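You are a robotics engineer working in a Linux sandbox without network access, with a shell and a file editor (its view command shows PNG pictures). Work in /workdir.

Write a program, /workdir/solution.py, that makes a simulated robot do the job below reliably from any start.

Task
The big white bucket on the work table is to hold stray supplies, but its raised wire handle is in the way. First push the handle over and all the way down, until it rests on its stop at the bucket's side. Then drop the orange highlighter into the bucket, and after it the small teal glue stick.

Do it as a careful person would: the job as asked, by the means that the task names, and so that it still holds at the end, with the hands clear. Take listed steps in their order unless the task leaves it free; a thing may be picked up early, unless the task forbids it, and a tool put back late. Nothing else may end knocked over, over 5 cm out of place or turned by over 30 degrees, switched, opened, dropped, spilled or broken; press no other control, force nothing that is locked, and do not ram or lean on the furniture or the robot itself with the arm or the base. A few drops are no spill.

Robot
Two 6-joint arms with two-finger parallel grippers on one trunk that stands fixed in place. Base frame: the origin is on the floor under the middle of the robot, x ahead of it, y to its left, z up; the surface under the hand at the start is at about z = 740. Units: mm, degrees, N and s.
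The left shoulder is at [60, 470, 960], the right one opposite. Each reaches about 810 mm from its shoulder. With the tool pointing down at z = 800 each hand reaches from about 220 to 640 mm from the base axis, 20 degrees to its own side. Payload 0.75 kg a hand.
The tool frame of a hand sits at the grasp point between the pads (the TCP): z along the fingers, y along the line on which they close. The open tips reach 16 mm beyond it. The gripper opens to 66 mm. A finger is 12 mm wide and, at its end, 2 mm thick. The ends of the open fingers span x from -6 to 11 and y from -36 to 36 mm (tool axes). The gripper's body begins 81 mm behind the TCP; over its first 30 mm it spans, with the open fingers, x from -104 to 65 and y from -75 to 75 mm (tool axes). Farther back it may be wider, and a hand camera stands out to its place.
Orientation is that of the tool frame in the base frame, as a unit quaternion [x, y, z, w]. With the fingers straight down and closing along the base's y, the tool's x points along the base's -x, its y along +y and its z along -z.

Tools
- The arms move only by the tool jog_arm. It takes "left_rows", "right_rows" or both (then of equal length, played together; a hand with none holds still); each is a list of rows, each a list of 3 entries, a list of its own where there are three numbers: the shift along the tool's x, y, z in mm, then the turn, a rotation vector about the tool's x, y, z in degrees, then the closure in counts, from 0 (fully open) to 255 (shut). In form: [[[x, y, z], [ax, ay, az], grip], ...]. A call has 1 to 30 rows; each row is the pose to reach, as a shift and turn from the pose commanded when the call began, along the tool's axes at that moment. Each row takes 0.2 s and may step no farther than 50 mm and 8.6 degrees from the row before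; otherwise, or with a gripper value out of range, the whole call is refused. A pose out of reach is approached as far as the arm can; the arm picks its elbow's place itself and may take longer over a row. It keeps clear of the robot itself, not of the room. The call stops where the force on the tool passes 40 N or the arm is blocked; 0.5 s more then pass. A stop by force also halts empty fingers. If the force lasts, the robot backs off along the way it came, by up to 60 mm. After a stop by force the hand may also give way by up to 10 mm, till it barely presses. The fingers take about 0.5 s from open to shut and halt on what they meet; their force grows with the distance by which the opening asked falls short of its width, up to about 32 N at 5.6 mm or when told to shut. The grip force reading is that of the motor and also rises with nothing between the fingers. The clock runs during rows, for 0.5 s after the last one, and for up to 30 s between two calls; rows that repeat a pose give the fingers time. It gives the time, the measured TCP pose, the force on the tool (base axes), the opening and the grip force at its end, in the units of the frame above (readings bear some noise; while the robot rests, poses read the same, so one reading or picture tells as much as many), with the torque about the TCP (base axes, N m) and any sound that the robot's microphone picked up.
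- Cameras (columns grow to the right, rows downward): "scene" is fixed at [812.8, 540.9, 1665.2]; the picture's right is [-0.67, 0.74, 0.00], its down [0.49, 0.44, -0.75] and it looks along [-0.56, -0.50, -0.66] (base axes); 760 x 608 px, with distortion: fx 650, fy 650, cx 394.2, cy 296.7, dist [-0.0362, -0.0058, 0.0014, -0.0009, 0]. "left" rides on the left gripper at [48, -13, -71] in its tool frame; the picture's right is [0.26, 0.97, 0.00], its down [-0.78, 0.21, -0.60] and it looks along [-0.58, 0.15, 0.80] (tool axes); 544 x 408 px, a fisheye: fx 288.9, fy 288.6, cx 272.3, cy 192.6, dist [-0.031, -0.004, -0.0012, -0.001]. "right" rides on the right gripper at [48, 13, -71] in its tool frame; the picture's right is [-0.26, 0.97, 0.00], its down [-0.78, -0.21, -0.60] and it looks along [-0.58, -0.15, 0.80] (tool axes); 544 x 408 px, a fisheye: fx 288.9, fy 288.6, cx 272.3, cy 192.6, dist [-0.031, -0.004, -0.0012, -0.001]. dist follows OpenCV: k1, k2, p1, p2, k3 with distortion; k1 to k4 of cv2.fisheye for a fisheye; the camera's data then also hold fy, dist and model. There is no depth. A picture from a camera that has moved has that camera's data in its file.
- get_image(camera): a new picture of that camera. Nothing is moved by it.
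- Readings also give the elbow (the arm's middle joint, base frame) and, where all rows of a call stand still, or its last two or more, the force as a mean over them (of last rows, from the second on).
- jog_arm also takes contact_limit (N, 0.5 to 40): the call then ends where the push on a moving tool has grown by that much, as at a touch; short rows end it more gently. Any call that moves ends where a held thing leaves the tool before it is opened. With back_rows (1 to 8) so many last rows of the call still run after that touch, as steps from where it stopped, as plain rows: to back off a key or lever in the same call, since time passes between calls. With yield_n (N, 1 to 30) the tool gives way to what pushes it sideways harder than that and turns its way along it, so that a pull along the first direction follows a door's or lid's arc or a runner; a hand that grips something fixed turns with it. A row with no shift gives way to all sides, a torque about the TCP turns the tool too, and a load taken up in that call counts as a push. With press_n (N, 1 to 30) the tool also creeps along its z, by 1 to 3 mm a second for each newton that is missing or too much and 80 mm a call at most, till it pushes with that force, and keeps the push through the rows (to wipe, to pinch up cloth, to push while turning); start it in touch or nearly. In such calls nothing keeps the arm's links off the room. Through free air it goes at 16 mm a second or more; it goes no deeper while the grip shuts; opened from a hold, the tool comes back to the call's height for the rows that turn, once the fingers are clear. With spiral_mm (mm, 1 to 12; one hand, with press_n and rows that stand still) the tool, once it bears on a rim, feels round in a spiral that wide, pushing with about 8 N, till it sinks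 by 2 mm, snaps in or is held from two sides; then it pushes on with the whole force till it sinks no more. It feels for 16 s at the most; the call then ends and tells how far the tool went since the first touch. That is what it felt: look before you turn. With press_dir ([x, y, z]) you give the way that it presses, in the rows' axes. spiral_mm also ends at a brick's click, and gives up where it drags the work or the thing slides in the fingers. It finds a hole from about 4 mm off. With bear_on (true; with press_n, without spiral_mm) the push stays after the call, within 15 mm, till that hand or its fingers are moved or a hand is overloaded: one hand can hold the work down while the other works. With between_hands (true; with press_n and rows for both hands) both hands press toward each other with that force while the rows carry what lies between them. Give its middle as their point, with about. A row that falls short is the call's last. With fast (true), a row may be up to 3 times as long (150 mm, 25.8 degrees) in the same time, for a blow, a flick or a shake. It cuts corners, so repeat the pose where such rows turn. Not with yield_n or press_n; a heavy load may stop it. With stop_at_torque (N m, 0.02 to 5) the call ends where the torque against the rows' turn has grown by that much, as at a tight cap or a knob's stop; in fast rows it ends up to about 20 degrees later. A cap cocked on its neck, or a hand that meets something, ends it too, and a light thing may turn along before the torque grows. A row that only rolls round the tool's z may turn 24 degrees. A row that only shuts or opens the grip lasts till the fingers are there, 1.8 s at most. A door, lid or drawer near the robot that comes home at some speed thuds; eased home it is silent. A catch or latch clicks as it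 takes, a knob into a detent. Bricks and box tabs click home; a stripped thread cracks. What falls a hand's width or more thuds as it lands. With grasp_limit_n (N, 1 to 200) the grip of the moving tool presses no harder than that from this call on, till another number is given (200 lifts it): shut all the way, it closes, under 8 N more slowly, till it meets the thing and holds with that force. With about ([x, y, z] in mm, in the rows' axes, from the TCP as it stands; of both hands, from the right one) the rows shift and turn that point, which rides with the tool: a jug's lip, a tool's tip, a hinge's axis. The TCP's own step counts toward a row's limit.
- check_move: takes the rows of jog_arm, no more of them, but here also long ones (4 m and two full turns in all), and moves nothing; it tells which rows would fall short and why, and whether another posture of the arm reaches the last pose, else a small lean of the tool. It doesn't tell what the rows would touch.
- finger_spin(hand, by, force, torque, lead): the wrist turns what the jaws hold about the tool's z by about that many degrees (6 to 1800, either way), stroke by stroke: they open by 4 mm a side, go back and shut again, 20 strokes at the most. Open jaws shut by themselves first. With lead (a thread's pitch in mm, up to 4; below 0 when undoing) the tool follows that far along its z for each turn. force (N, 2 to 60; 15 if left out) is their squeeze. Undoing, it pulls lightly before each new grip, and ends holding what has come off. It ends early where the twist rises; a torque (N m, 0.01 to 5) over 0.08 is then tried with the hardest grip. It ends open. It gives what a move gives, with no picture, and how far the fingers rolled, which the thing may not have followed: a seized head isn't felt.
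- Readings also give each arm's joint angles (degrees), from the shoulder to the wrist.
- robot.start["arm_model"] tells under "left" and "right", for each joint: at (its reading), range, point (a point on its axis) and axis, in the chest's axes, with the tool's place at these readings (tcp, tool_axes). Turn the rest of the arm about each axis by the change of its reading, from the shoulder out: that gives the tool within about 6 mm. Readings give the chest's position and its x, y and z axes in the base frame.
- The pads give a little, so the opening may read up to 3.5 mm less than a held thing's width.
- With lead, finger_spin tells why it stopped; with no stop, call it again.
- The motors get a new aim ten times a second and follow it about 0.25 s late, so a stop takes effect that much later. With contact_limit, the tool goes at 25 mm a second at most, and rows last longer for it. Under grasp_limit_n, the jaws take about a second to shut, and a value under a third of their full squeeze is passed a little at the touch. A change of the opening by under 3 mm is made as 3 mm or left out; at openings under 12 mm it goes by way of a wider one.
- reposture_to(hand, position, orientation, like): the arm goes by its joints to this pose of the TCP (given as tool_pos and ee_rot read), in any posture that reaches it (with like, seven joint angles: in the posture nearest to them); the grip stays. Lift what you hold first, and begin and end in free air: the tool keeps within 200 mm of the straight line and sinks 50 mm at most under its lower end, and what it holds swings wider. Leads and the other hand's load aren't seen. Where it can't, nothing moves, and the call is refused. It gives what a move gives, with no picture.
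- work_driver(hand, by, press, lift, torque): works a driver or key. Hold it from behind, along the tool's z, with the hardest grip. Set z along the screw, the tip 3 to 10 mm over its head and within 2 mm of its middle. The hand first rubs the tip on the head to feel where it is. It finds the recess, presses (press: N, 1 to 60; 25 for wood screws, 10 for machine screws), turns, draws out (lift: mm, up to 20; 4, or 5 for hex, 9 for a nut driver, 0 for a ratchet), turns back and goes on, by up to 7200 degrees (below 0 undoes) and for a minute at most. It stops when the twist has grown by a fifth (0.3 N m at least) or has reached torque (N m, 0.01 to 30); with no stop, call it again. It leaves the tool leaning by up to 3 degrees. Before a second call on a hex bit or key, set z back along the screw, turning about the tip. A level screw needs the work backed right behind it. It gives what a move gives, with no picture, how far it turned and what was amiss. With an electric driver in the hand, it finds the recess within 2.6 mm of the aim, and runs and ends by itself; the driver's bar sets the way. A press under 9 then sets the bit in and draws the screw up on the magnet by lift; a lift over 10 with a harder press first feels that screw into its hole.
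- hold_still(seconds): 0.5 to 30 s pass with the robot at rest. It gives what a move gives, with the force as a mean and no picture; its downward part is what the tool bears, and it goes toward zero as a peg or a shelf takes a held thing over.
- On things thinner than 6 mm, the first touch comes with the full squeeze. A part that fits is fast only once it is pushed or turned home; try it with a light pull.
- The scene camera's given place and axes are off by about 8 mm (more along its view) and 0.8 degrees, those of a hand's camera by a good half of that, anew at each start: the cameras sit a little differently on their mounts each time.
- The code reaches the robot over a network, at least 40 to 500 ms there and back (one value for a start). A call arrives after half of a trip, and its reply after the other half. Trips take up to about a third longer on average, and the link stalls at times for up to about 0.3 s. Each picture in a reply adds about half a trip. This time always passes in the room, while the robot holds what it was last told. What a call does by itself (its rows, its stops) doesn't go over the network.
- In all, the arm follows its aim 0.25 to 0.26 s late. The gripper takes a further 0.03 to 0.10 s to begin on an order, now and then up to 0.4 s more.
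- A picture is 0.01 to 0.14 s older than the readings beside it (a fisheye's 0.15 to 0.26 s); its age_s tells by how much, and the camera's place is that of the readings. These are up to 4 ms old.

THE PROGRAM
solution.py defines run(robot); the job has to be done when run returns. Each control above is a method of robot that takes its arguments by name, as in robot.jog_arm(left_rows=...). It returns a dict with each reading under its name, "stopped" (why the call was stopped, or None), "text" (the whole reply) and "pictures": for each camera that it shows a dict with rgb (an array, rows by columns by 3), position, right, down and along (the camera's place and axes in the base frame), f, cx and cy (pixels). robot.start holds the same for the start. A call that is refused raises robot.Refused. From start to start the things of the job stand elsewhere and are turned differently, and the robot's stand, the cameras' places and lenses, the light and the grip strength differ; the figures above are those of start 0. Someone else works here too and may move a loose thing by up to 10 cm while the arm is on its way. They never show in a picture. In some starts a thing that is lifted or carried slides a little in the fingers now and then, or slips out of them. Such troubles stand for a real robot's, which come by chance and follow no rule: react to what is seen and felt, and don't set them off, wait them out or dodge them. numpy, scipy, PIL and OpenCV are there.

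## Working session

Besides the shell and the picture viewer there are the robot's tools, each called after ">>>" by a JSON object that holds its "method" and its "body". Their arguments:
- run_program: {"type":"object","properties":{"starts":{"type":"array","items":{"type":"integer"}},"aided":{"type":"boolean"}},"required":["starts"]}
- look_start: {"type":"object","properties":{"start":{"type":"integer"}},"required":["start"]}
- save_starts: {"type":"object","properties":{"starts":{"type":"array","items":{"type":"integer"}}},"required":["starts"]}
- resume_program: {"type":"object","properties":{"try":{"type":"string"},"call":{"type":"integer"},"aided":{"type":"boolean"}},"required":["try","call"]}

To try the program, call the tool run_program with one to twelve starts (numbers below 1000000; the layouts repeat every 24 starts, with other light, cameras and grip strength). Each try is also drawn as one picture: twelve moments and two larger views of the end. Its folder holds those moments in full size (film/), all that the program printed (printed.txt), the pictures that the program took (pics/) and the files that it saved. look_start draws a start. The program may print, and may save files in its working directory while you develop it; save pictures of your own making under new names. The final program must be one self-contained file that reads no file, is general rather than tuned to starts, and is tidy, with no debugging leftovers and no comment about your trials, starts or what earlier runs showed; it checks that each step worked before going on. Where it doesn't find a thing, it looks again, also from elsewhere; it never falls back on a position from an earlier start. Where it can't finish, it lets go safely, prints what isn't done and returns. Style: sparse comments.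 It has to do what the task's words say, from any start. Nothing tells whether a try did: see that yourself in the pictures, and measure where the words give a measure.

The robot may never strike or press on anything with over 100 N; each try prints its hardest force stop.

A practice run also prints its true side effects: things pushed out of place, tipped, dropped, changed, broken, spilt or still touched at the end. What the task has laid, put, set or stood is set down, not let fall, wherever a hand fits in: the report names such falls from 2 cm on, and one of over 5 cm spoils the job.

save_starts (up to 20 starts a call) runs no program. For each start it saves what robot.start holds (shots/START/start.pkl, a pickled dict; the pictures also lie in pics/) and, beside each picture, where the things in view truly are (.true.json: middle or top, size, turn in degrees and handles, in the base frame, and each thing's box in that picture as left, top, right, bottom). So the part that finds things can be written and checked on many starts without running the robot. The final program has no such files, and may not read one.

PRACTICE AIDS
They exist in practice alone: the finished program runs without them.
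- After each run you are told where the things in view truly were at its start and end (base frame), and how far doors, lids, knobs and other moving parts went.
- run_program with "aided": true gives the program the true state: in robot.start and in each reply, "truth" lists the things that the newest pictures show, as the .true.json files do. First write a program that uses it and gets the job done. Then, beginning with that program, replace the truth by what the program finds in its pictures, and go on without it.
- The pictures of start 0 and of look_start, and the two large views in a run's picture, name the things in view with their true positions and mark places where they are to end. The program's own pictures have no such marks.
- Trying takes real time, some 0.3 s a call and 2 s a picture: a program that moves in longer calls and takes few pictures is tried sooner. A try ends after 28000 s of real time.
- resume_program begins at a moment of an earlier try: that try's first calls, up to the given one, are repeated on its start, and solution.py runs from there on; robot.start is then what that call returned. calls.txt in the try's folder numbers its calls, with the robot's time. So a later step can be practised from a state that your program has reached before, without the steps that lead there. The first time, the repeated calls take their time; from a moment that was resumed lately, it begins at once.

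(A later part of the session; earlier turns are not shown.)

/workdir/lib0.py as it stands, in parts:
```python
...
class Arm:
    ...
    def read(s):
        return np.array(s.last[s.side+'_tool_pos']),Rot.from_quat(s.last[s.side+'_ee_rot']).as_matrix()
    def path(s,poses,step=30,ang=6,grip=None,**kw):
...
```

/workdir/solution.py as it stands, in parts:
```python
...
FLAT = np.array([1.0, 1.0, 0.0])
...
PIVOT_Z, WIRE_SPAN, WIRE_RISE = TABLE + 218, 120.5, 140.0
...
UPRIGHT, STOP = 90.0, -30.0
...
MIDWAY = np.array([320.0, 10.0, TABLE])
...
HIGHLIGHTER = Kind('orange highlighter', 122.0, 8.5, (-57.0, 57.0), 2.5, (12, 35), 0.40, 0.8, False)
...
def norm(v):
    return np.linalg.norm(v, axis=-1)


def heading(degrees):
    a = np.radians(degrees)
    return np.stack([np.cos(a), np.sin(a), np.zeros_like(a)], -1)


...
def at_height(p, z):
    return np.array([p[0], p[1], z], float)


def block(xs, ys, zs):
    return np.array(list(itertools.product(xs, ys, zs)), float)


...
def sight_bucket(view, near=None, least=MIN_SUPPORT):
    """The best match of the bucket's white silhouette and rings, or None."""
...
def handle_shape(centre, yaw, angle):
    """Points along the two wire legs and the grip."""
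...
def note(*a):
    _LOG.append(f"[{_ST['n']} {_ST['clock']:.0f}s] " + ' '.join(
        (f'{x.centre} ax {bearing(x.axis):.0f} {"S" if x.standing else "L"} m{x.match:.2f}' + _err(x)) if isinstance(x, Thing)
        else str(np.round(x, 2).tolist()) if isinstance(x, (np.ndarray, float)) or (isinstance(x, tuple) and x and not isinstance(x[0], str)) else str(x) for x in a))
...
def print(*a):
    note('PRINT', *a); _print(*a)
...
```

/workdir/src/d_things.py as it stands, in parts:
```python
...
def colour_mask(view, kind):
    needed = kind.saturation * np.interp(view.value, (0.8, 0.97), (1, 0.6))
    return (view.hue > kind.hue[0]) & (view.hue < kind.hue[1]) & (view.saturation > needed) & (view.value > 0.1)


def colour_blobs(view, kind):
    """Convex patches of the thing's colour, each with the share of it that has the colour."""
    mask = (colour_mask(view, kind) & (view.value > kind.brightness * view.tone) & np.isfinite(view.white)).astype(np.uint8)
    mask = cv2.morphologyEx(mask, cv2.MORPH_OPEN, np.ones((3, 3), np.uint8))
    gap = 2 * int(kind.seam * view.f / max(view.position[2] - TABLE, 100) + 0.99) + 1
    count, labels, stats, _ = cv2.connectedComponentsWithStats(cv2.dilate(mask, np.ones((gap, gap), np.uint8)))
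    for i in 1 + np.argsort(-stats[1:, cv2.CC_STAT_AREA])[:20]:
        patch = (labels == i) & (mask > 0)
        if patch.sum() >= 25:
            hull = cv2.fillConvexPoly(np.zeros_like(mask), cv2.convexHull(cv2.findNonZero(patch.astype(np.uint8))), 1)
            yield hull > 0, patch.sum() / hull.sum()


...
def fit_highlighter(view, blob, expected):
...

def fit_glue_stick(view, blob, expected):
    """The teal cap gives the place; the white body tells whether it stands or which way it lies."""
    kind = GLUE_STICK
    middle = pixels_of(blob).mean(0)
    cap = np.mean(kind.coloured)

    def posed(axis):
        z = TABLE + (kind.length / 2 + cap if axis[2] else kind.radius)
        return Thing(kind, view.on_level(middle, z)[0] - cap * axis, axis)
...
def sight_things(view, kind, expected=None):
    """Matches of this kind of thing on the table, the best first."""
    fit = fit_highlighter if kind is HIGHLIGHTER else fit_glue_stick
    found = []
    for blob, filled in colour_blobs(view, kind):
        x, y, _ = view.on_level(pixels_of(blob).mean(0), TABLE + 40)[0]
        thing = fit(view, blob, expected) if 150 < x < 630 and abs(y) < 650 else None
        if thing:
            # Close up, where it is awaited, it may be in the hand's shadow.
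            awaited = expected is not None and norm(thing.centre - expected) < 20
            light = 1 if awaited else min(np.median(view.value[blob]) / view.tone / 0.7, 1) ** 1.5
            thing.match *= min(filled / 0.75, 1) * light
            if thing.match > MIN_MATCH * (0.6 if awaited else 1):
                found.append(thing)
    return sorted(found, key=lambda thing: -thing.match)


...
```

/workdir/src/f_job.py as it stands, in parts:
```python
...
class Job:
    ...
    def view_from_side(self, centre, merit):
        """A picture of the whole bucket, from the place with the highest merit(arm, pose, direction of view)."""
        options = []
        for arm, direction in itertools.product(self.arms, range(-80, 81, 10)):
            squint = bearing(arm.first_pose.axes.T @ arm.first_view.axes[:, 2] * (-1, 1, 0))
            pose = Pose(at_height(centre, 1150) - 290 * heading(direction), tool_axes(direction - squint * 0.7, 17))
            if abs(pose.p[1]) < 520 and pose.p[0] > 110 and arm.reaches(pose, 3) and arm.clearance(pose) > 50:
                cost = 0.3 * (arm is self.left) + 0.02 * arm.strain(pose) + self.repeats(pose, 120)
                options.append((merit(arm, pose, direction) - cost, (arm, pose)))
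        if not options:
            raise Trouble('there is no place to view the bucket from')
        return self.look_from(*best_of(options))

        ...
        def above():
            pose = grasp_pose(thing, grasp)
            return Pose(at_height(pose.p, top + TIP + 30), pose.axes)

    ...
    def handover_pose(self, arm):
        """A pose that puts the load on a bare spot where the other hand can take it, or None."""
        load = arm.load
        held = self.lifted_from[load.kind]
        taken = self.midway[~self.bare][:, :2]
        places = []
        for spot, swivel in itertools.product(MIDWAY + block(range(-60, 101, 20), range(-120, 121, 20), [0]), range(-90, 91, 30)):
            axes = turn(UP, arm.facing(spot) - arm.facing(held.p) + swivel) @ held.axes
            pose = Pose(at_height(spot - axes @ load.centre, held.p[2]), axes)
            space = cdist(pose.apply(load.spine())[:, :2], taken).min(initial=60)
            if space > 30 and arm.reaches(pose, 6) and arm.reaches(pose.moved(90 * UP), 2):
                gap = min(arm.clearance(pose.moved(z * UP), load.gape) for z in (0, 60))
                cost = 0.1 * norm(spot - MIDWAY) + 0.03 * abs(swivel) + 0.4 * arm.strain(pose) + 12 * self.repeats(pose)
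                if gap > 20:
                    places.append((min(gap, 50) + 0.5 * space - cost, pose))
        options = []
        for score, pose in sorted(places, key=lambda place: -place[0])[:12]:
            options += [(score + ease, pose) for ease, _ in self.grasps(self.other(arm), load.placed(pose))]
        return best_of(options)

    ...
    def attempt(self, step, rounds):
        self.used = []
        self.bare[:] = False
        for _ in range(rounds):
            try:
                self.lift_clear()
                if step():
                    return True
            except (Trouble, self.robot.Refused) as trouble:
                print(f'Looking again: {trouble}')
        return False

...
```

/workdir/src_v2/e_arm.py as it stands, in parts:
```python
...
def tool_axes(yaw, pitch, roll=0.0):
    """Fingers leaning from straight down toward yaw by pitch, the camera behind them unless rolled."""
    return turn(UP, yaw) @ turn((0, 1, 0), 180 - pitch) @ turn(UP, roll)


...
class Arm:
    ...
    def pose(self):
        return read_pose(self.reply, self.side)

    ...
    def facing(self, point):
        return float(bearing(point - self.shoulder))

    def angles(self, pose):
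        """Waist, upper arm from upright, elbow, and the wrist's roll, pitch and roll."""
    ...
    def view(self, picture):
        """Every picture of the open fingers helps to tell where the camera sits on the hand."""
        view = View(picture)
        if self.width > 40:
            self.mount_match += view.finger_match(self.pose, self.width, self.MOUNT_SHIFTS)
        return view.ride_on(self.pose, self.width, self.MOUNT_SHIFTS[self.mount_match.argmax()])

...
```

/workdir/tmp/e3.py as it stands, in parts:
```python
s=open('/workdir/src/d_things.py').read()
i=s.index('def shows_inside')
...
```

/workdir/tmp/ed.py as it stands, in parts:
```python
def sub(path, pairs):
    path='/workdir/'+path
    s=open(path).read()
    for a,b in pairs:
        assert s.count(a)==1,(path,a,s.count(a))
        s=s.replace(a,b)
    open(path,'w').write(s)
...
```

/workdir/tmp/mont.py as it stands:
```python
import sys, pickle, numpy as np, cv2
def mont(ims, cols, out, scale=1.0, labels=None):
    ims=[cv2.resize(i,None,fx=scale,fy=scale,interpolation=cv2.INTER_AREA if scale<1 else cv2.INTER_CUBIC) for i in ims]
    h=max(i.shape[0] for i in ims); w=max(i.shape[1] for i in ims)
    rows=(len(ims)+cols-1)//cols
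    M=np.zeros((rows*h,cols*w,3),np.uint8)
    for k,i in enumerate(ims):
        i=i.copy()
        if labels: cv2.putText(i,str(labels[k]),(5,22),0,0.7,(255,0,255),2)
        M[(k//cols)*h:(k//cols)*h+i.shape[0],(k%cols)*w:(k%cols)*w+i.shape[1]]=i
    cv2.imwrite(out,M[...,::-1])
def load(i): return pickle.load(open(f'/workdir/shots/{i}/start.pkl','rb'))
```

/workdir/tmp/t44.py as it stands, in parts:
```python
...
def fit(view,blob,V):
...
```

View /workdir/tmp/m.png

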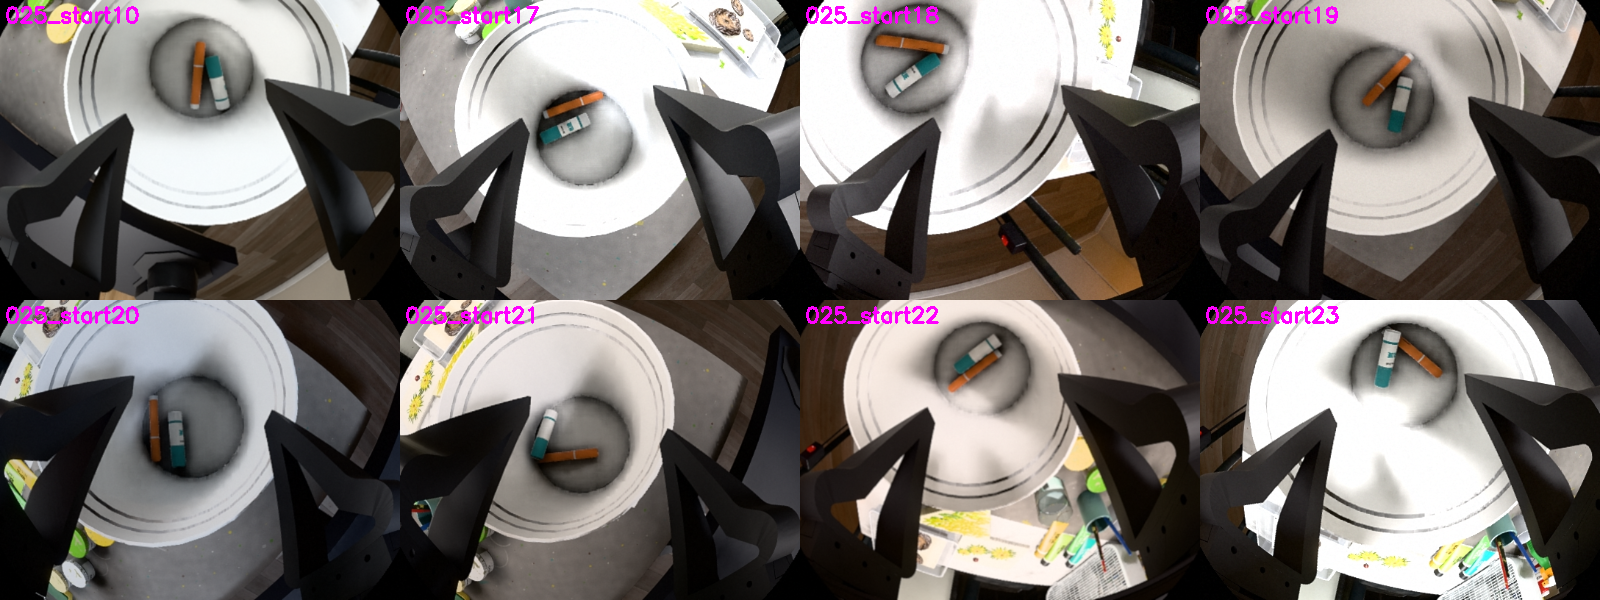

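```bash
cd /workdir/tmp && sed -n 1,34p ../runs/025_start18/log.txt | cut -c1-330; grep "angles" ../runs/025_start17/log.txt | cut -c1-330
```

```text
[2 0s] study [597.56, -160.38, 0.0] 112.0 -10 0.85 [0.56]
[6 7s] study [588.4, -167.18, 0.0] 110.0 -44 0.72 [0.56, 0.63]
[6 7s] push right [588.4, -167.18, 0.0] 290.0 [537.75, -180.5, 1074.28] 41.64 [31.72, 20.84, 77.45, -2.8, 31.77, 3.62]
[10 15s] track [(False, 0.61, [-11.0, -17.0, 0.0]), (True, 0.36, [-19.0, -0.0, 0.0])]
[10 15s] PRINT Looking again: the bucket has moved
[11 15s] track [(False, 0.6, [-1.0, -0.0, 0.0])]
[15 24s] track [(False, 0.63, [-0.0, -1.0, 0.0]), (True, 0.62, [-1.0, 14.0, 0.0])]
[15 24s] angles [0.28, 0.31, 0.23, 0.22, 0.29, 0.25, 0.39, 0.36, 0.32, 0.22, 0.25, 0.26, 0.26, 0.21, 0.2, 0.22, 0.25, 0.27, 0.29, 0.32, 0.33, 0.32, 0.35, 0.43, 0.7] [20.0, 21.0, 22.0, 22.0, 22.0, 23.0, 28.0, 32.0, 67.0, 80.0, 80.0, 85.0, 88.0, 89.0, 91.0, 93.0, 93.0, 94.0, 94.0, 95.0, 95.0, 95.0, 95.0, 95.0, 95.0]
[16 24s] study [585.77, -179.66, 0.0] 110.0 -24 0.81 [0.63]
[19 32s] study [583.77, -174.54, 0.0] 110.0 -42 0.79 [0.63, 0.62]
[19 32s] push right [583.77, -174.54, 0.0] 290.0 [533.22, -188.02, 1074.28] 41.64 [31.29, 19.37, 79.43, -2.78, 31.24, 3.59]
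[23 38s] track [(False, 0.61, [0.0, 3.0, 0.0]), (True, 0.42, [1.0, 11.0, 0.0])]
[28 46s] track [(False, 0.27, [2.0, 2.0, 0.0]), (True, 0.52, [1.0, 8.0, 0.0])]
[31 53s] track [(False, 0.63, [1.0, 1.0, 0.0])]
[36 62s] track [(False, 0.71, [1.0, 1.0, 0.0]), (True, 0.56, [-5.0, 6.0, 0.0])]
[36 62s] angles [0.41, 0.32, 0.17, 0.15, 0.22, 0.23, 0.3, 0.31, 0.32, 0.17, 0.27, 0.26, 0.2, 0.2, 0.21, 0.23, 0.25, 0.26, 0.26, 0.27, 0.29, 0.28, 0.23, 0.27, 0.27] [21.0, 21.0, 22.0, 22.0, 22.0, 23.0, 28.0, 33.0, 66.0, 80.0, 80.0, 85.0, 88.0, 89.0, 91.0, 93.0, 93.0, 94.0, 94.0, 95.0, 95.0, 95.0, 95.0, 95.0, 95.0]
[40 71s] track [(True, 0.5, [-3.0, 11.0, 0.0])]
[40 71s] angles [0.43, 0.33, 0.19, 0.16, 0.22, 0.24, 0.29, 0.28, 0.27, 0.17, 0.22, 0.21, 0.19, 0.17, 0.17, 0.18, 0.23, 0.25, 0.24, 0.23, 0.25, 0.24, 0.22, 0.24, 0.24] [25.0, 24.0, 25.0, 26.0, 25.0, 27.0, 32.0, 38.0, 89.0, 109.0, 111.0, 119.0, 124.0, 128.0, 132.0, 139.0, 139.0, 140.0, 141.0, 142.0, 142.0, 142.0, 142.0, 142.0, 142
[44 78s] track [(False, 0.73, [0.0, 1.0, 0.0]), (True, 0.51, [-1.0, 4.0, 0.0])]
[44 78s] angles [0.64, 0.52, 0.29, 0.24, 0.34, 0.32, 0.32, 0.32, 0.36, 0.22, 0.22, 0.24, 0.21, 0.21, 0.19, 0.22, 0.28, 0.29, 0.29, 0.28, 0.27, 0.26, 0.24, 0.28, 0.28] [37.0, 36.0, 38.0, 39.0, 38.0, 41.0, 51.0, 61.0, 131.0, 179.0, 188.0, 202.0, 211.0, 217.0, 224.0, 232.0, 232.0, 235.0, 236.0, 238.0, 238.0, 238.0, 238.0, 238.0, 23
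[45 78s] track [(False, 0.74, [1.0, 2.0, 0.0])]
[45 78s] found [335.  106.  748.5] ax 172 L m0.85 err [13.   4.   0.5]
[48 87s] resight orange highlighter [322.4  98.4 748.5] ax 171 L m0.92 err [ 0.4 -3.6  0.5]
[48 87s] grasp right [351.29, 0.0, -20.0, 0.0] 0
[54 96s] resight orange highlighter [318.  100.6 748.5] ax 172 L m0.95 err [-4.  -1.4  0.5]
[55 98s] first [1.16, 1.91, 4.34] [-4.02, 6.23, 8.96]
[55 98s] down [1.16, 1.91, 4.34] [-4.02, 6.23, 8.96]
[57 99s] resight orange highlighter [317.7 100.9 748.5] ax 172 L m0.95 err [-4.3 -1.1  0.5]
[57 99s] offset [1.22, -6.12, 12.53]
[60 104s] sunk 14.0
[61 107s] sunk 0.0
[61 107s] touch [-0.15, 0.34, -1.98] [-3.48, 5.19, -5.0] [-0.6, -1.0, 8.6]
[62 108s] width 14.8
[64 111s] HOOK lose orange highlighter 0 [314.4, 93.5, 842.4]
[23 44s] angles [0.43, 0.42, 0.37, 0.3, 0.27, 0.19, 0.16, 0.18, 0.19, 0.21, 0.23, 0.22, 0.26, 0.25, 0.33, 0.29, 0.32, 0.29, 0.28, 0.23, 0.28, 0.25, 0.21, 0.16, 0.22] [88.0, 89.0, 86.0, 83.0, 81.0, 79.0, 79.0, 80.0, 80.0, 82.0, 84.0, 91.0, 92.0, 94.0, 95.0, 94.0, 94.0, 94.0, 95.0, 95.0, 95.0, 95.0, 95.0, 95.0, 95.0]
[28 54s] angles [0.53, 0.49, 0.41, 0.35, 0.28, 0.22, 0.14, 0.17, 0.25, 0.29, 0.27, 0.28, 0.31, 0.24, 0.27, 0.25, 0.25, 0.22, 0.22, 0.2, 0.21, 0.2, 0.21, 0.18, 0.23] [161.0, 160.0, 151.0, 147.0, 146.0, 144.0, 143.0, 145.0, 146.0, 151.0, 153.0, 170.0, 179.0, 187.0, 188.0, 188.0, 188.0, 188.0, 190.0, 190.0, 190.0, 190.0, 190.0, 190
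[33 66s] angles [0.55, 0.55, 0.48, 0.41, 0.31, 0.23, 0.13, 0.17, 0.24, 0.3, 0.28, 0.29, 0.31, 0.23, 0.25, 0.24, 0.22, 0.23, 0.24, 0.17, 0.18, 0.18, 0.19, 0.18, 0.21] [243.0, 243.0, 234.0, 229.0, 229.0, 226.0, 225.0, 227.0, 229.0, 235.0, 237.0, 254.0, 264.0, 273.0, 275.0, 276.0, 276.0, 276.0, 281.0, 282.0, 286.0, 286.0, 286.0, 28
```

```bash
cd /workdir && cat > final.sh <<'EOF'
cd /workdir; cat src/[a-z]_*.py | grep -v '^ *note(' > solution.py
EOF
sh final.sh && python -m py_compile solution.py && wc solution.py && (python -m pyflakes solution.py || python -m flake8 --version || echo "no linter"); grep -n "note\|truth\|open(\|pickle\|_rel" solution.py; awk 'length > 125 {print FILENAME": "FNR": "length}' solution.py; python - <<'EOF'
import ast,re,collections
src=open('/workdir/solution.py').read(); t=ast.parse(src)
names=collections.Counter(re.findall(r'[A-Za-z_][A-Za-z_0-9]*',src))
defs=[n.name for n in ast.walk(t) if isinstance(n,(ast.FunctionDef,ast.ClassDef))]
print('once:',[n for n in set(defs) if names[n]<2])
st={n.id for n in ast.walk(t) if isinstance(n,ast.Name) and isinstance(n.ctx,ast.Store)}
print('stored once:',[n for n in st if names[n]<2])
at={n.attr for n in ast.walk(t) if isinstance(n,ast.Attribute) and isinstance(n.ctx,ast.Store)}
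ld={n.attr for n in ast.walk(t) if isinstance(n,ast.Attribute) and isinstance(n.ctx,ast.Load)}
print('attr never read:',at-ld)
for f in ast.walk(t):
    if isinstance(f,ast.FunctionDef):
        s={n.id for n in ast.walk(f) if isinstance(n,ast.Name) and isinstance(n.ctx,ast.Store)}|{a.arg for a in f.args.args}
        l={n.id for n in ast.walk(f) if isinstance(n,ast.Name) and isinstance(n.ctx,ast.Load)}
        u={x for x in s-l if not x.startswith('_') and x!='self'}
        if u: print(f.name,u)
imp=[a.asname or a.name for n in ast.walk(t) if isinstance(n,(ast.Import,ast.ImportFrom)) for a in n.names]
print('unused imports',[i for i in imp if names[i]<2])
EOF
grep -n "#" solution.py; grep -n -B2 -A2 '^# ----------' solution.py | cut -c1-80
```

```text
 1391  7785 66527 solution.py
no linter
solution.py: 122: 126
solution.py: 908: 126
solution.py: 926: 127
solution.py: 998: 126
solution.py: 1288: 130
once: ['run']
stored once: []
attr never read: set()
colour_blobs {'count'}
fit_glue_stick {'expected'}
unused imports []
104:# ---------------------------------------------------------------- cameras
206:# ---------------------------------------------------------------- the bucket in a picture
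373:# ---------------------------------------------------------------- the small things in a picture
489:            # From afar the two can look alike, and standing is the safer guess.
502:            # Close up, where it is awaited, it may be in the hand's shadow.
542:# ---------------------------------------------------------------- arms
606:        # The robot's own deck is known exactly, so a small gap from it counts double.
839:# ---------------------------------------------------------------- the job
890:    # ---- the bucket and its handle
1048:    # ---- finding and taking a thing
1159:        # What can stand gets room to stand until a look from straight above tells otherwise.
1225:            # Leaning fingers can sink farther once they are nearly shut.
1237:    # ---- putting it away
1263:        # The load may swing down in the fingers, so it crosses the rim with its whole length to spare.
1349:    # ---- going on after trouble
102-
103-
104:# ---------------------------------------------------------------- cameras
105-
106-class View:
--
204-
205-
206:# ---------------------------------------------------------------- the bucke
207-
208-def wall_radius(z):
--
371-
372-
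373:# ---------------------------------------------------------------- the small
374-
375-@dataclass
--
540-    disc, around = (view.sample(view.white, view.project(spots + reach * spo
541-    return kind.can_stand and np.percentile(np.nan_to_num(disc - around), 15
542:# ---------------------------------------------------------------- arms
543-
544-@dataclass
--
837-
838-
839:# ---------------------------------------------------------------- the job
840-
841-def grasp_pose(thing, grasp, width=None):
python3.13: No module named pyflakes
python3.13: No module named flake8
```

```bash
cd /workdir && awk 'length > 120 {print FILENAME":"FNR": "$0}' src/*.py | grep -v " note("
```

```text
src/b_view.py:19:         self.creases = np.clip(cv2.morphologyEx(self.white, cv2.MORPH_BLACKHAT, np.ones((7, 7), np.uint8)) / 0.08 - 0.3, 0, 1)
src/d_things.py:47:     mask = (colour_mask(view, kind) & (view.value > kind.brightness * view.tone) & np.isfinite(view.white)).astype(np.uint8)
src/e_arm.py:124:         lean = np.arccos(wrist[2] / span) - np.arctan2(self.fore * np.sin(elbow), self.upper + self.fore * np.cos(elbow))
src/e_arm.py:180:         """A way up, across and down that keeps its distance, and crosses at the level or as little above it as it can."""
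src/f_job.py:71:             sight = sight_bucket(self.view_from_side(spot, lambda arm, _, direction: -abs(direction - arm.facing(spot)) / 90))
src/f_job.py:90:             sure = len(sights) > 1 and (abs(votes) >= 16 and share > 0.5 or not views_left and abs(votes) >= 6 and share > 0.4)
src/f_job.py:164:         falling = np.vstack([handle_shape(centre, yaw, a).reshape(-1, 3)[::2] for a in np.linspace(angle - 15, STOP + 15, 7)])
src/f_job.py:168:                 self.arms, (90, 72, 108, 55, 125, 42, 138, 32, 148), range(-60, 61, 15), range(10, 81, 10), (0, 60, -60)):
src/f_job.py:170:             contact = at_height(centre, PIVOT_Z) + (WIRE_SPAN + (WIRE_RISE - WIRE_SPAN) * up) * (along * axis + up * rise)
src/f_job.py:278:                 cost = (0.25 * abs(grasp[1]) + 0.6 * abs(grasp[2]) + 0.15 * abs(grasp[3]) + 0.02 * abs(arm.angles(pose)[5])
src/f_job.py:345:             if top == thing.top and abs(thing.axis @ planned.axis) >= 0.98 and norm((above().p - arm.pose.p) * FLAT) < 8:
src/f_job.py:463:         for spot, swivel in itertools.product(MIDWAY + block(range(-60, 101, 20), range(-120, 121, 20), [0]), range(-90, 91, 30)):
```

```bash
cd /workdir/tmp && python - <<'EOF'
from ed import *
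sub('src/b_view.py', [('''        self.creases = np.clip(cv2.morphologyEx(self.white, cv2.MORPH_BLACKHAT, np.ones((7, 7), np.uint8)) / 0.08 - 0.3, 0, 1)
''', '''        dips = cv2.morphologyEx(self.white, cv2.MORPH_BLACKHAT, np.ones((7, 7), np.uint8))
        self.creases = np.clip(dips / 0.08 - 0.3, 0, 1)
''')])
sub('src/d_things.py', [('''    mask = (colour_mask(view, kind) & (view.value > kind.brightness * view.tone) & np.isfinite(view.white)).astype(np.uint8)
    mask = cv2.morphologyEx(mask, cv2.MORPH_OPEN, np.ones((3, 3), np.uint8))
''', '''    mask = colour_mask(view, kind) & (view.value > kind.brightness * view.tone) & np.isfinite(view.white)
    mask = cv2.morphologyEx(mask.astype(np.uint8), cv2.MORPH_OPEN, np.ones((3, 3), np.uint8))
'''), ("    count, labels, stats, _ = cv2", "    _, labels, stats, _ = cv2"),
("def fit_glue_stick(view, blob, expected):", "def fit_glue_stick(view, blob):"),
('''    fit = fit_highlighter if kind is HIGHLIGHTER else fit_glue_stick
''', ''),
('''        thing = fit(view, blob, expected) if 150 < x < 630 and abs(y) < 650 else None
''', '''        if not (150 < x < 630 and abs(y) < 650):
            continue
        thing = fit_highlighter(view, blob, expected) if kind is HIGHLIGHTER else fit_glue_stick(view, blob)
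''')])
s=open('/workdir/src/d_things.py').read(); open('/workdir/src/d_things.py','w').write(s.rstrip('\n')+'\n\n\n')
sub('src/e_arm.py', [('''        lean = np.arccos(wrist[2] / span) - np.arctan2(self.fore * np.sin(elbow), self.upper + self.fore * np.cos(elbow))
''', '''        inner = np.arctan2(self.fore * np.sin(elbow), self.upper + self.fore * np.cos(elbow))
        lean = np.arccos(wrist[2] / span) - inner
'''), ('''"""A way up, across and down that keeps its distance, and crosses at the level or as little above it as it can."""''',
       '''"""A way up, across and down that keeps its distance and crosses as little above the level as it can."""''')])
sub('src/f_job.py', [('''            sight = sight_bucket(self.view_from_side(spot, lambda arm, _, direction: -abs(direction - arm.facing(spot)) / 90))
''', '''            view = self.view_from_side(spot, lambda arm, _, direction: -abs(direction - arm.facing(spot)) / 90)
            sight = sight_bucket(view)
'''), ('''            sure = len(sights) > 1 and (abs(votes) >= 16 and share > 0.5 or not views_left and abs(votes) >= 6 and share > 0.4)
''', '''            least_votes, least_share = (16, 0.5) if views_left else (6, 0.4)
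            sure = len(sights) > 1 and abs(votes) >= least_votes and share > least_share
'''), ('''        falling = np.vstack([handle_shape(centre, yaw, a).reshape(-1, 3)[::2] for a in np.linspace(angle - 15, STOP + 15, 7)])
''', '''        falling = np.vstack([handle_shape(centre, yaw, lower).reshape(-1, 3)[::2]
                             for lower in np.linspace(angle - 15, STOP + 15, 7)])
'''), ('''        options = []
        for arm, place, swivel, pitch, roll in itertools.product(
                self.arms, (90, 72, 108, 55, 125, 42, 138, 32, 148), range(-60, 61, 15), range(10, 81, 10), (0, 60, -60)):
            along, up, _ = heading(place)
            contact = at_height(centre, PIVOT_Z) + (WIRE_SPAN + (WIRE_RISE - WIRE_SPAN) * up) * (along * axis + up * rise)
            axes = tool_axes(arm.facing(contact) + swivel, pitch, roll)
            inward = -axes[:, 2] @ (along * axis + up * rise)
''', '''        places = (90, 72, 108, 55, 125, 42, 138, 32, 148)
        options = []
        for arm, place, swivel, pitch, roll in itertools.product(
                self.arms, places, range(-60, 61, 15), range(10, 81, 10), (0, 60, -60)):
            along, up, _ = heading(place)
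            spoke = along * axis + up * rise
            contact = at_height(centre, PIVOT_Z) + (WIRE_SPAN + (WIRE_RISE - WIRE_SPAN) * up) * spoke
            axes = tool_axes(arm.facing(contact) + swivel, pitch, roll)
            inward = -axes[:, 2] @ spoke
'''), ('''                cost = (0.25 * abs(grasp[1]) + 0.6 * abs(grasp[2]) + 0.15 * abs(grasp[3]) + 0.02 * abs(arm.angles(pose)[5])
''', '''                cost = (np.abs(grasp[1:]) @ (0.25, 0.6, 0.15) + 0.02 * abs(arm.angles(pose)[5])
'''), ('''            if top == thing.top and abs(thing.axis @ planned.axis) >= 0.98 and norm((above().p - arm.pose.p) * FLAT) < 8:
''', '''            in_line = abs(thing.axis @ planned.axis) >= 0.98 and norm((above().p - arm.pose.p) * FLAT) < 8
            if in_line and top == thing.top:
'''), ('''        places = []
        for spot, swivel in itertools.product(MIDWAY + block(range(-60, 101, 20), range(-120, 121, 20), [0]), range(-90, 91, 30)):
''', '''        spots = MIDWAY + block(range(-60, 101, 20), range(-120, 121, 20), [0])
        places = []
        for spot, swivel in itertools.product(spots, range(-90, 91, 30)):
'''), ("except (Trouble, self.robot.Refused) as trouble:", "except (Trouble, self.robot.Refused, ValueError, cv2.error) as trouble:")])
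EOF
cd .. && sh build.sh && sh final.sh && python -m py_compile solution.py && awk 'length > 120' solution.py; grep -n -B3 -A1 '^# ----------' solution.py | cut -c1-60 | sed -n 18,26p; tail -22 solution.py; sha256sum solution.py
```

```text
--
543-    return kind.can_stand and np.percentile(np.nan_to_nu
544-
545-
546:# ------------------------------------------------------
547-
--
841-
842-
    def withdraw(self, arm):
        """Set down what the hand holds and park it. Returns True when that is done."""
        if arm.load:
            self.set_down(arm, self.lifted_from[arm.load.kind])
        self.park(arm)
        return True


def run(robot):
    job = Job(robot)
    view = job.scene()
    job.room.things = {kind: thing for kind in (HIGHLIGHTER, GLUE_STICK) for thing in sight_things(view, kind)[:1]}
    steps = [('folding the handle down', job.fold_handle, 9),
             ('dropping the highlighter into the bucket', lambda: job.deliver(HIGHLIGHTER), 12),
             ('dropping the glue stick into the bucket', lambda: job.deliver(GLUE_STICK), 12)]
    while steps and job.attempt(*steps[0][1:]):
        steps.pop(0)
    undone = [name for name, _, _ in steps]
    for arm in sorted(job.arms, key=lambda arm: arm.load is None):
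        if not job.attempt(lambda: job.withdraw(arm), 3):
            undone.append(f'parking the {arm.side} arm')
    print('Not done: ' + ', '.join(undone) if undone else 'Done')
896f9590989bfe8e32845162b01984e5755304a148fcb761403b0e98c2775fd5  solution.py
```

>>> {"method": "run_program", "body": {"starts": [72,73,74,75,76,77,78,79,80,81,82,83]}}

```text
start 72: the program ran to its end; ended at 318 s after 149 calls; force stops 0; side effects: none; picture: runs/026_start72/film.png
truly, at the start (base frame, mm): lower bucket bail middle [494.0, -226.0, 1086.0], turned to 120.0 degrees (shut 0.0, open 120.0); highlighter middle [387.0, 173.0, 748.0], turned 169.0 degrees; gesso bucket middle [494.0, -226.0, 869.0], turned -145.0 degrees; glue stick middle [385.0, 270.0, 788.0], turned 166.0 degrees
truly, at the end (base frame, mm): lower bucket bail middle [431.0, -135.0, 894.0], turned to -0.0 degrees (shut 0.0, open 120.0); gesso bucket middle [495.0, -226.0, 869.0], turned -145.0 degrees; glue stick middle [490.0, -209.0, 757.0], turned 113.0 degrees
truly, parts that move: lower bucket bail turns from 0 (shut) to 120 (open) degrees: 120 at the start, -0 to 120 on the way, -0 at the end; softbox switch turns from -9 (shut) to 9 (open) degrees: 9 at the start, 9 to 9 on the way, 9 at the end
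Done

start 73: the program ran to its end; ended at 380 s after 184 calls; force stops 0; side effects: none; picture: runs/026_start73/film.png
truly, at the start (base frame, mm): lower bucket bail middle [514.0, -304.0, 1086.0], turned to 120.0 degrees (shut 0.0, open 120.0); highlighter middle [367.0, -115.0, 748.0], turned 38.0 degrees; gesso bucket middle [514.0, -304.0, 869.0], turned -81.0 degrees; glue stick middle [436.0, 45.0, 788.0], turned 20.0 degrees; jar lid middle [580.0, 815.0, 1140.0], turned 0.0 degrees
truly, at the end (base frame, mm): lower bucket bail middle [310.0, -340.0, 894.0], turned to -0.0 degrees (shut 0.0, open 120.0); gesso bucket middle [420.0, -326.0, 869.0], turned -83.0 degrees; glue stick middle [390.0, -291.0, 757.0], turned -179.0 degrees
truly, parts that move: lower bucket bail turns from 0 (shut) to 120 (open) degrees: 120 at the start, -0 to 120 on the way, -0 at the end; softbox switch turns from -9 (shut) to 9 (open) degrees: 9 at the start, 9 to 9 on the way, 9 at the end; small spray bottle trigger turns from 0 (shut) to 20 (open) degrees: -0 at the start, -0 to -0 on the way, -0 at the end
Looking again: the bucket has moved
Looking again: the orange highlighter slipped out of the fingers
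Looking again: the teal glue stick slipped out of the fingers
Looking again: the right hand cannot get at the teal glue stick
Done

start 74: the program ran to its end; ended at 250 s after 116 calls; force stops 0; side effects: none; picture: runs/026_start74/film.png
truly, at the start (base frame, mm): lower bucket bail middle [537.0, -175.0, 1086.0], turned to 120.0 degrees (shut 0.0, open 120.0); highlighter middle [304.0, 123.0, 748.0], turned -21.0 degrees; gesso bucket middle [537.0, -175.0, 869.0], turned -155.0 degrees; glue stick middle [336.0, 251.0, 788.0], turned 27.0 degrees
truly, at the end (base frame, mm): lower bucket bail middle [491.0, -75.0, 894.0], turned to -0.0 degrees (shut 0.0, open 120.0); highlighter middle [501.0, -140.0, 752.0], turned 65.0 degrees; gesso bucket middle [538.0, -176.0, 869.0], turned -155.0 degrees; glue stick middle [510.0, -185.0, 757.0], turned -19.0 degrees
truly, parts that move: lower bucket bail turns from 0 (shut) to 120 (open) degrees: 120 at the start, -0 to 120 on the way, -0 at the end
Done

start 75: the program ran to its end; ended at 241 s after 112 calls; force stops 0; side effects: none; picture: runs/026_start75/film.png
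truly, at the start (base frame, mm): lower bucket bail middle [418.0, -146.0, 1086.0], turned to 120.0 degrees (shut 0.0, open 120.0); highlighter middle [265.0, 173.0, 748.0], turned -133.0 degrees; gesso bucket middle [418.0, -146.0, 869.0], turned -171.0 degrees; glue stick middle [338.0, 309.0, 788.0], turned -171.0 degrees
truly, at the end (base frame, mm): lower bucket bail middle [401.0, -36.0, 894.0], turned to -0.0 degrees (shut 0.0, open 120.0); highlighter middle [386.0, -201.0, 752.0], turned -31.0 degrees; gesso bucket middle [418.0, -146.0, 869.0], turned -171.0 degrees; glue stick middle [426.0, -151.0, 757.0], turned 54.0 degrees; varnish pot lid middle [495.0, 360.0, 789.0], turned -90.0 degrees; sponge middle [485.0, 470.0, 756.0]
truly, parts that move: lower bucket bail turns from 0 (shut) to 120 (open) degrees: 120 at the start, -0 to 120 on the way, -0 at the end; small spray bottle trigger turns from 0 (shut) to 20 (open) degrees: -0 at the start, -0 to -0 on the way, -0 at the end
Looking again: the orange highlighter is not where it was seen
Done

start 76: the program ran to its end; ended at 248 s after 112 calls; force stops 0; side effects: none; picture: runs/026_start76/film.png
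truly, at the start (base frame, mm): lower bucket bail middle [456.0, -195.0, 1086.0], turned to 120.0 degrees (shut 0.0, open 120.0); highlighter middle [296.0, 211.0, 748.0], turned -79.0 degrees; gesso bucket middle [456.0, -195.0, 869.0], turned 115.0 degrees; glue stick middle [354.0, 87.0, 788.0], turned -147.0 degrees
truly, at the end (base frame, mm): lower bucket bail middle [557.0, -147.0, 894.0], turned to -0.0 degrees (shut 0.0, open 120.0); highlighter middle [467.0, -170.0, 752.0], turned -155.0 degrees; gesso bucket middle [456.0, -195.0, 869.0], turned 115.0 degrees; glue stick middle [469.0, -248.0, 757.0], turned 121.0 degrees
truly, parts that move: lower bucket bail turns from 0 (shut) to 120 (open) degrees: 120 at the start, -0 to 120 on the way, -0 at the end; softbox switch turns from -9 (shut) to 9 (open) degrees: 9 at the start, 9 to 9 on the way, 9 at the end
Done

start 77: the program ran to its end; ended at 201 s after 94 calls; force stops 0; side effects: none; picture: runs/026_start77/film.png
truly, at the start (base frame, mm): lower bucket bail middle [477.0, -131.0, 1086.0], turned to 120.0 degrees (shut 0.0, open 120.0); highlighter middle [315.0, 105.0, 748.0], turned 127.0 degrees; gesso bucket middle [477.0, -131.0, 869.0], turned -59.0 degrees; glue stick middle [315.0, 364.0, 788.0], turned -61.0 degrees; small spray bottle trigger middle [630.0, 474.0, 920.0], turned to -0.0 degrees (shut 0.0, open 20.0); varnish pot lid middle [495.0, 410.0, 789.0], turned -90.0 degrees; gesso pot lid middle [460.0, 308.0, 789.0], turned -90.0 degrees; sponge middle [485.0, 520.0, 756.0]; varnish pot middle [495.0, 410.0, 766.0], turned -90.0 degrees
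truly, at the end (base frame, mm): lower bucket bail middle [382.0, -188.0, 894.0], turned to -0.0 degrees (shut 0.0, open 120.0); gesso bucket middle [478.0, -131.0, 869.0], turned -59.0 degrees; glue stick middle [482.0, -199.0, 757.0], turned 94.0 degrees; gesso pot lid middle [460.0, 308.0, 789.0], turned -90.0 degrees
truly, parts that move: lower bucket bail turns from 0 (shut) to 120 (open) degrees: 120 at the start, -0 to 120 on the way, -0 at the end; small spray bottle trigger turns from 0 (shut) to 20 (open) degrees: -0 at the start, -0 to -0 on the way, -0 at the end; softbox switch turns from -9 (shut) to 9 (open) degrees: 9 at the start, 9 to 9 on the way, 9 at the end
Done

start 78: the program ran to its end; ended at 281 s after 133 calls; force stops 0; side effects: none; picture: runs/026_start78/film.png
truly, at the start (base frame, mm): lower bucket bail middle [444.0, -203.0, 1086.0], turned to 120.0 degrees (shut 0.0, open 120.0); highlighter middle [377.0, 120.0, 748.0], turned 66.0 degrees; gesso bucket middle [444.0, -203.0, 869.0], turned -124.0 degrees; glue stick middle [326.0, 250.0, 788.0], turned -51.0 degrees; small spray bottle trigger middle [630.0, 424.0, 920.0], turned to -0.0 degrees (shut 0.0, open 20.0)
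truly, at the end (base frame, mm): lower bucket bail middle [352.0, -141.0, 894.0], turned to -0.0 degrees (shut 0.0, open 120.0); highlighter middle [384.0, -182.0, 752.0], turned 71.0 degrees; gesso bucket middle [445.0, -203.0, 869.0], turned -124.0 degrees; glue stick middle [401.0, -218.0, 757.0], turned 168.0 degrees; varnish pot lid middle [495.0, 360.0, 789.0], turned -90.0 degrees
truly, parts that move: lower bucket bail turns from 0 (shut) to 120 (open) degrees: 120 at the start, -0 to 120 on the way, -0 at the end; small spray bottle trigger turns from 0 (shut) to 20 (open) degrees: -0 at the start, -0 to -0 on the way, -0 at the end; softbox switch turns from -9 (shut) to 9 (open) degrees: 9 at the start, 9 to 9 on the way, 9 at the end
Done

start 79: the program ran to its end; ended at 276 s after 118 calls; force stops 0; side effects: none; picture: runs/026_start79/film.png
truly, at the start (base frame, mm): lower bucket bail middle [462.0, -109.0, 1086.0], turned to 120.0 degrees (shut 0.0, open 120.0); highlighter middle [289.0, 159.0, 748.0], turned 14.0 degrees; gesso bucket middle [462.0, -109.0, 869.0], turned 130.0 degrees; glue stick middle [220.0, 245.0, 788.0], turned -80.0 degrees
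truly, at the end (base frame, mm): lower bucket bail middle [548.0, -38.0, 894.0], turned to -0.0 degrees (shut 0.0, open 120.0); gesso bucket middle [463.0, -109.0, 869.0], turned 130.0 degrees; glue stick middle [477.0, -88.0, 757.0], turned 9.0 degrees; gesso pot lid middle [460.0, 358.0, 789.0], turned -90.0 degrees; gesso pot middle [460.0, 358.0, 766.0], turned -90.0 degrees
truly, parts that move: lower bucket bail turns from 0 (shut) to 120 (open) degrees: 120 at the start, -0 to 120 on the way, -0 at the end; small spray bottle trigger turns from 0 (shut) to 20 (open) degrees: -0 at the start, -0 to -0 on the way, -0 at the end; softbox switch turns from -9 (shut) to 9 (open) degrees: 9 at the start, 9 to 9 on the way, 9 at the end
Done

start 80: the program ran to its end; ended at 229 s after 116 calls; force stops 0; side effects: none; picture: runs/026_start80/film.png
truly, at the start (base frame, mm): lower bucket bail middle [535.0, -206.0, 1086.0], turned to 120.0 degrees (shut 0.0, open 120.0); highlighter middle [375.0, 60.0, 748.0], turned 121.0 degrees; gesso bucket middle [535.0, -206.0, 869.0], turned 158.0 degrees; glue stick middle [450.0, 203.0, 788.0], turned -175.0 degrees
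truly, at the end (base frame, mm): lower bucket bail middle [576.0, -103.0, 894.0], turned to -0.0 degrees (shut 0.0, open 120.0); gesso bucket middle [535.0, -206.0, 869.0], turned 158.0 degrees; glue stick middle [525.0, -164.0, 792.0], turned -143.0 degrees
truly, parts that move: lower bucket bail turns from 0 (shut) to 120 (open) degrees: 120 at the start, -0 to 120 on the way, -0 at the end; softbox switch turns from -9 (shut) to 9 (open) degrees: 9 at the start, 9 to 9 on the way, 9 at the end
Done

start 81: the program ran to its end; ended at 232 s after 109 calls; force stops 0; side effects: none; picture: runs/026_start81/film.png
truly, at the start (base frame, mm): lower bucket bail middle [485.0, -367.0, 1086.0], turned to 120.0 degrees (shut 0.0, open 120.0); highlighter middle [316.0, -105.0, 748.0], turned 106.0 degrees; gesso bucket middle [485.0, -367.0, 869.0], turned 134.0 degrees; glue stick middle [427.0, 129.0, 788.0], turned 54.0 degrees; jar lid middle [580.0, 715.0, 1140.0], turned 0.0 degrees; texture paste jar middle [580.0, 715.0, 1102.0], turned 0.0 degrees
truly, at the end (base frame, mm): lower bucket bail middle [564.0, -290.0, 894.0], turned to -0.0 degrees (shut 0.0, open 120.0); gesso bucket middle [484.0, -367.0, 869.0], turned 134.0 degrees; glue stick middle [479.0, -343.0, 757.0], turned 111.0 degrees
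truly, parts that move: lower bucket bail turns from 0 (shut) to 120 (open) degrees: 120 at the start, -0 to 120 on the way, -0 at the end; softbox switch turns from -9 (shut) to 9 (open) degrees: 9 at the start, 9 to 9 on the way, 9 at the end
Done

start 82: the program ran to its end; ended at 257 s after 121 calls; force stops 0; side effects: none; picture: runs/026_start82/film.png
truly, at the start (base frame, mm): lower bucket bail middle [511.0, -261.0, 1086.0], turned to 120.0 degrees (shut 0.0, open 120.0); highlighter middle [289.0, 48.0, 748.0], turned -8.0 degrees; gesso bucket middle [511.0, -261.0, 869.0], turned 82.0 degrees; glue stick middle [388.0, 218.0, 788.0], turned -170.0 degrees; jar lid middle [530.0, 815.0, 1140.0], turned 0.0 degrees; texture paste jar middle [530.0, 815.0, 1102.0], turned 0.0 degrees; small spray bottle trigger middle [630.0, 374.0, 920.0], turned to -0.0 degrees (shut 0.0, open 20.0)
truly, at the end (base frame, mm): lower bucket bail middle [621.0, -277.0, 894.0], turned to -0.0 degrees (shut 0.0, open 120.0); highlighter middle [484.0, -212.0, 752.0], turned 17.0 degrees; gesso bucket middle [511.0, -262.0, 869.0], turned 82.0 degrees; glue stick middle [471.0, -241.0, 756.0], turned -79.0 degrees; jar lid middle [530.0, 815.0, 1140.0], turned 0.0 degrees; texture paste jar middle [530.0, 815.0, 1102.0], turned 0.0 degrees; small spray bottle trigger middle [630.0, 374.0, 920.0], turned to -0.0 degrees (shut 0.0, open 20.0)
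truly, parts that move: lower bucket bail turns from 0 (shut) to 120 (open) degrees: 120 at the start, -0 to 120 on the way, -0 at the end; small spray bottle trigger turns from 0 (shut) to 20 (open) degrees: -0 at the start, -0 to -0 on the way, -0 at the end; softbox switch turns from -9 (shut) to 9 (open) degrees: 9 at the start, 9 to 9 on the way, 9 at the end
Looking again: the orange highlighter is not where it was seen
Done

start 83: the program ran to its end; ended at 264 s after 120 calls; force stops 0; side effects: none; picture: runs/026_start83/film.png
truly, at the start (base frame, mm): lower bucket bail middle [575.0, -206.0, 1086.0], turned to 120.0 degrees (shut 0.0, open 120.0); highlighter middle [363.0, -22.0, 748.0], turned 87.0 degrees; gesso bucket middle [575.0, -206.0, 869.0], turned 82.0 degrees; glue stick middle [451.0, 272.0, 788.0], turned -87.0 degrees
truly, at the end (base frame, mm): lower bucket bail middle [685.0, -222.0, 894.0], turned to -0.0 degrees (shut 0.0, open 120.0); gesso bucket middle [574.0, -206.0, 869.0], turned 82.0 degrees; glue stick middle [521.0, -194.0, 757.0], turned -12.0 degrees
truly, parts that move: lower bucket bail turns from 0 (shut) to 120 (open) degrees: 120 at the start, -0 to 120 on the way, -0 at the end; softbox switch turns from -9 (shut) to 9 (open) degrees: 9 at the start, 9 to 9 on the way, 9 at the end
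Done
```

```bash
cd /workdir/tmp && cat > floor2.py <<'EOF'
# usage: floor2.py RUN : last hand picture of each try, from pics/
from mont import *; import glob,sys,os
out=[];lab=[]
for d in sorted(glob.glob(f'/workdir/runs/{sys.argv[1]}_start*'),key=lambda d:int(d.split('start')[-1])):
    fs=sorted(f for f in glob.glob(d+'/pics/*') if f.endswith(('left.png','right.png','left.jpg','right.jpg')))
    out.append(cv2.resize(cv2.imread(fs[-1])[...,::-1],(400,300))); lab.append(d.split('_')[-1]+' '+os.path.basename(fs[-1]))
mont(out,4,'/workdir/tmp/m.png',1,lab)
EOF
ls ../runs/026_start73/pics | tail -4; python floor2.py 026
```

```text
208_scene.json
208_scene.png
213_right.json
213_right.png
```

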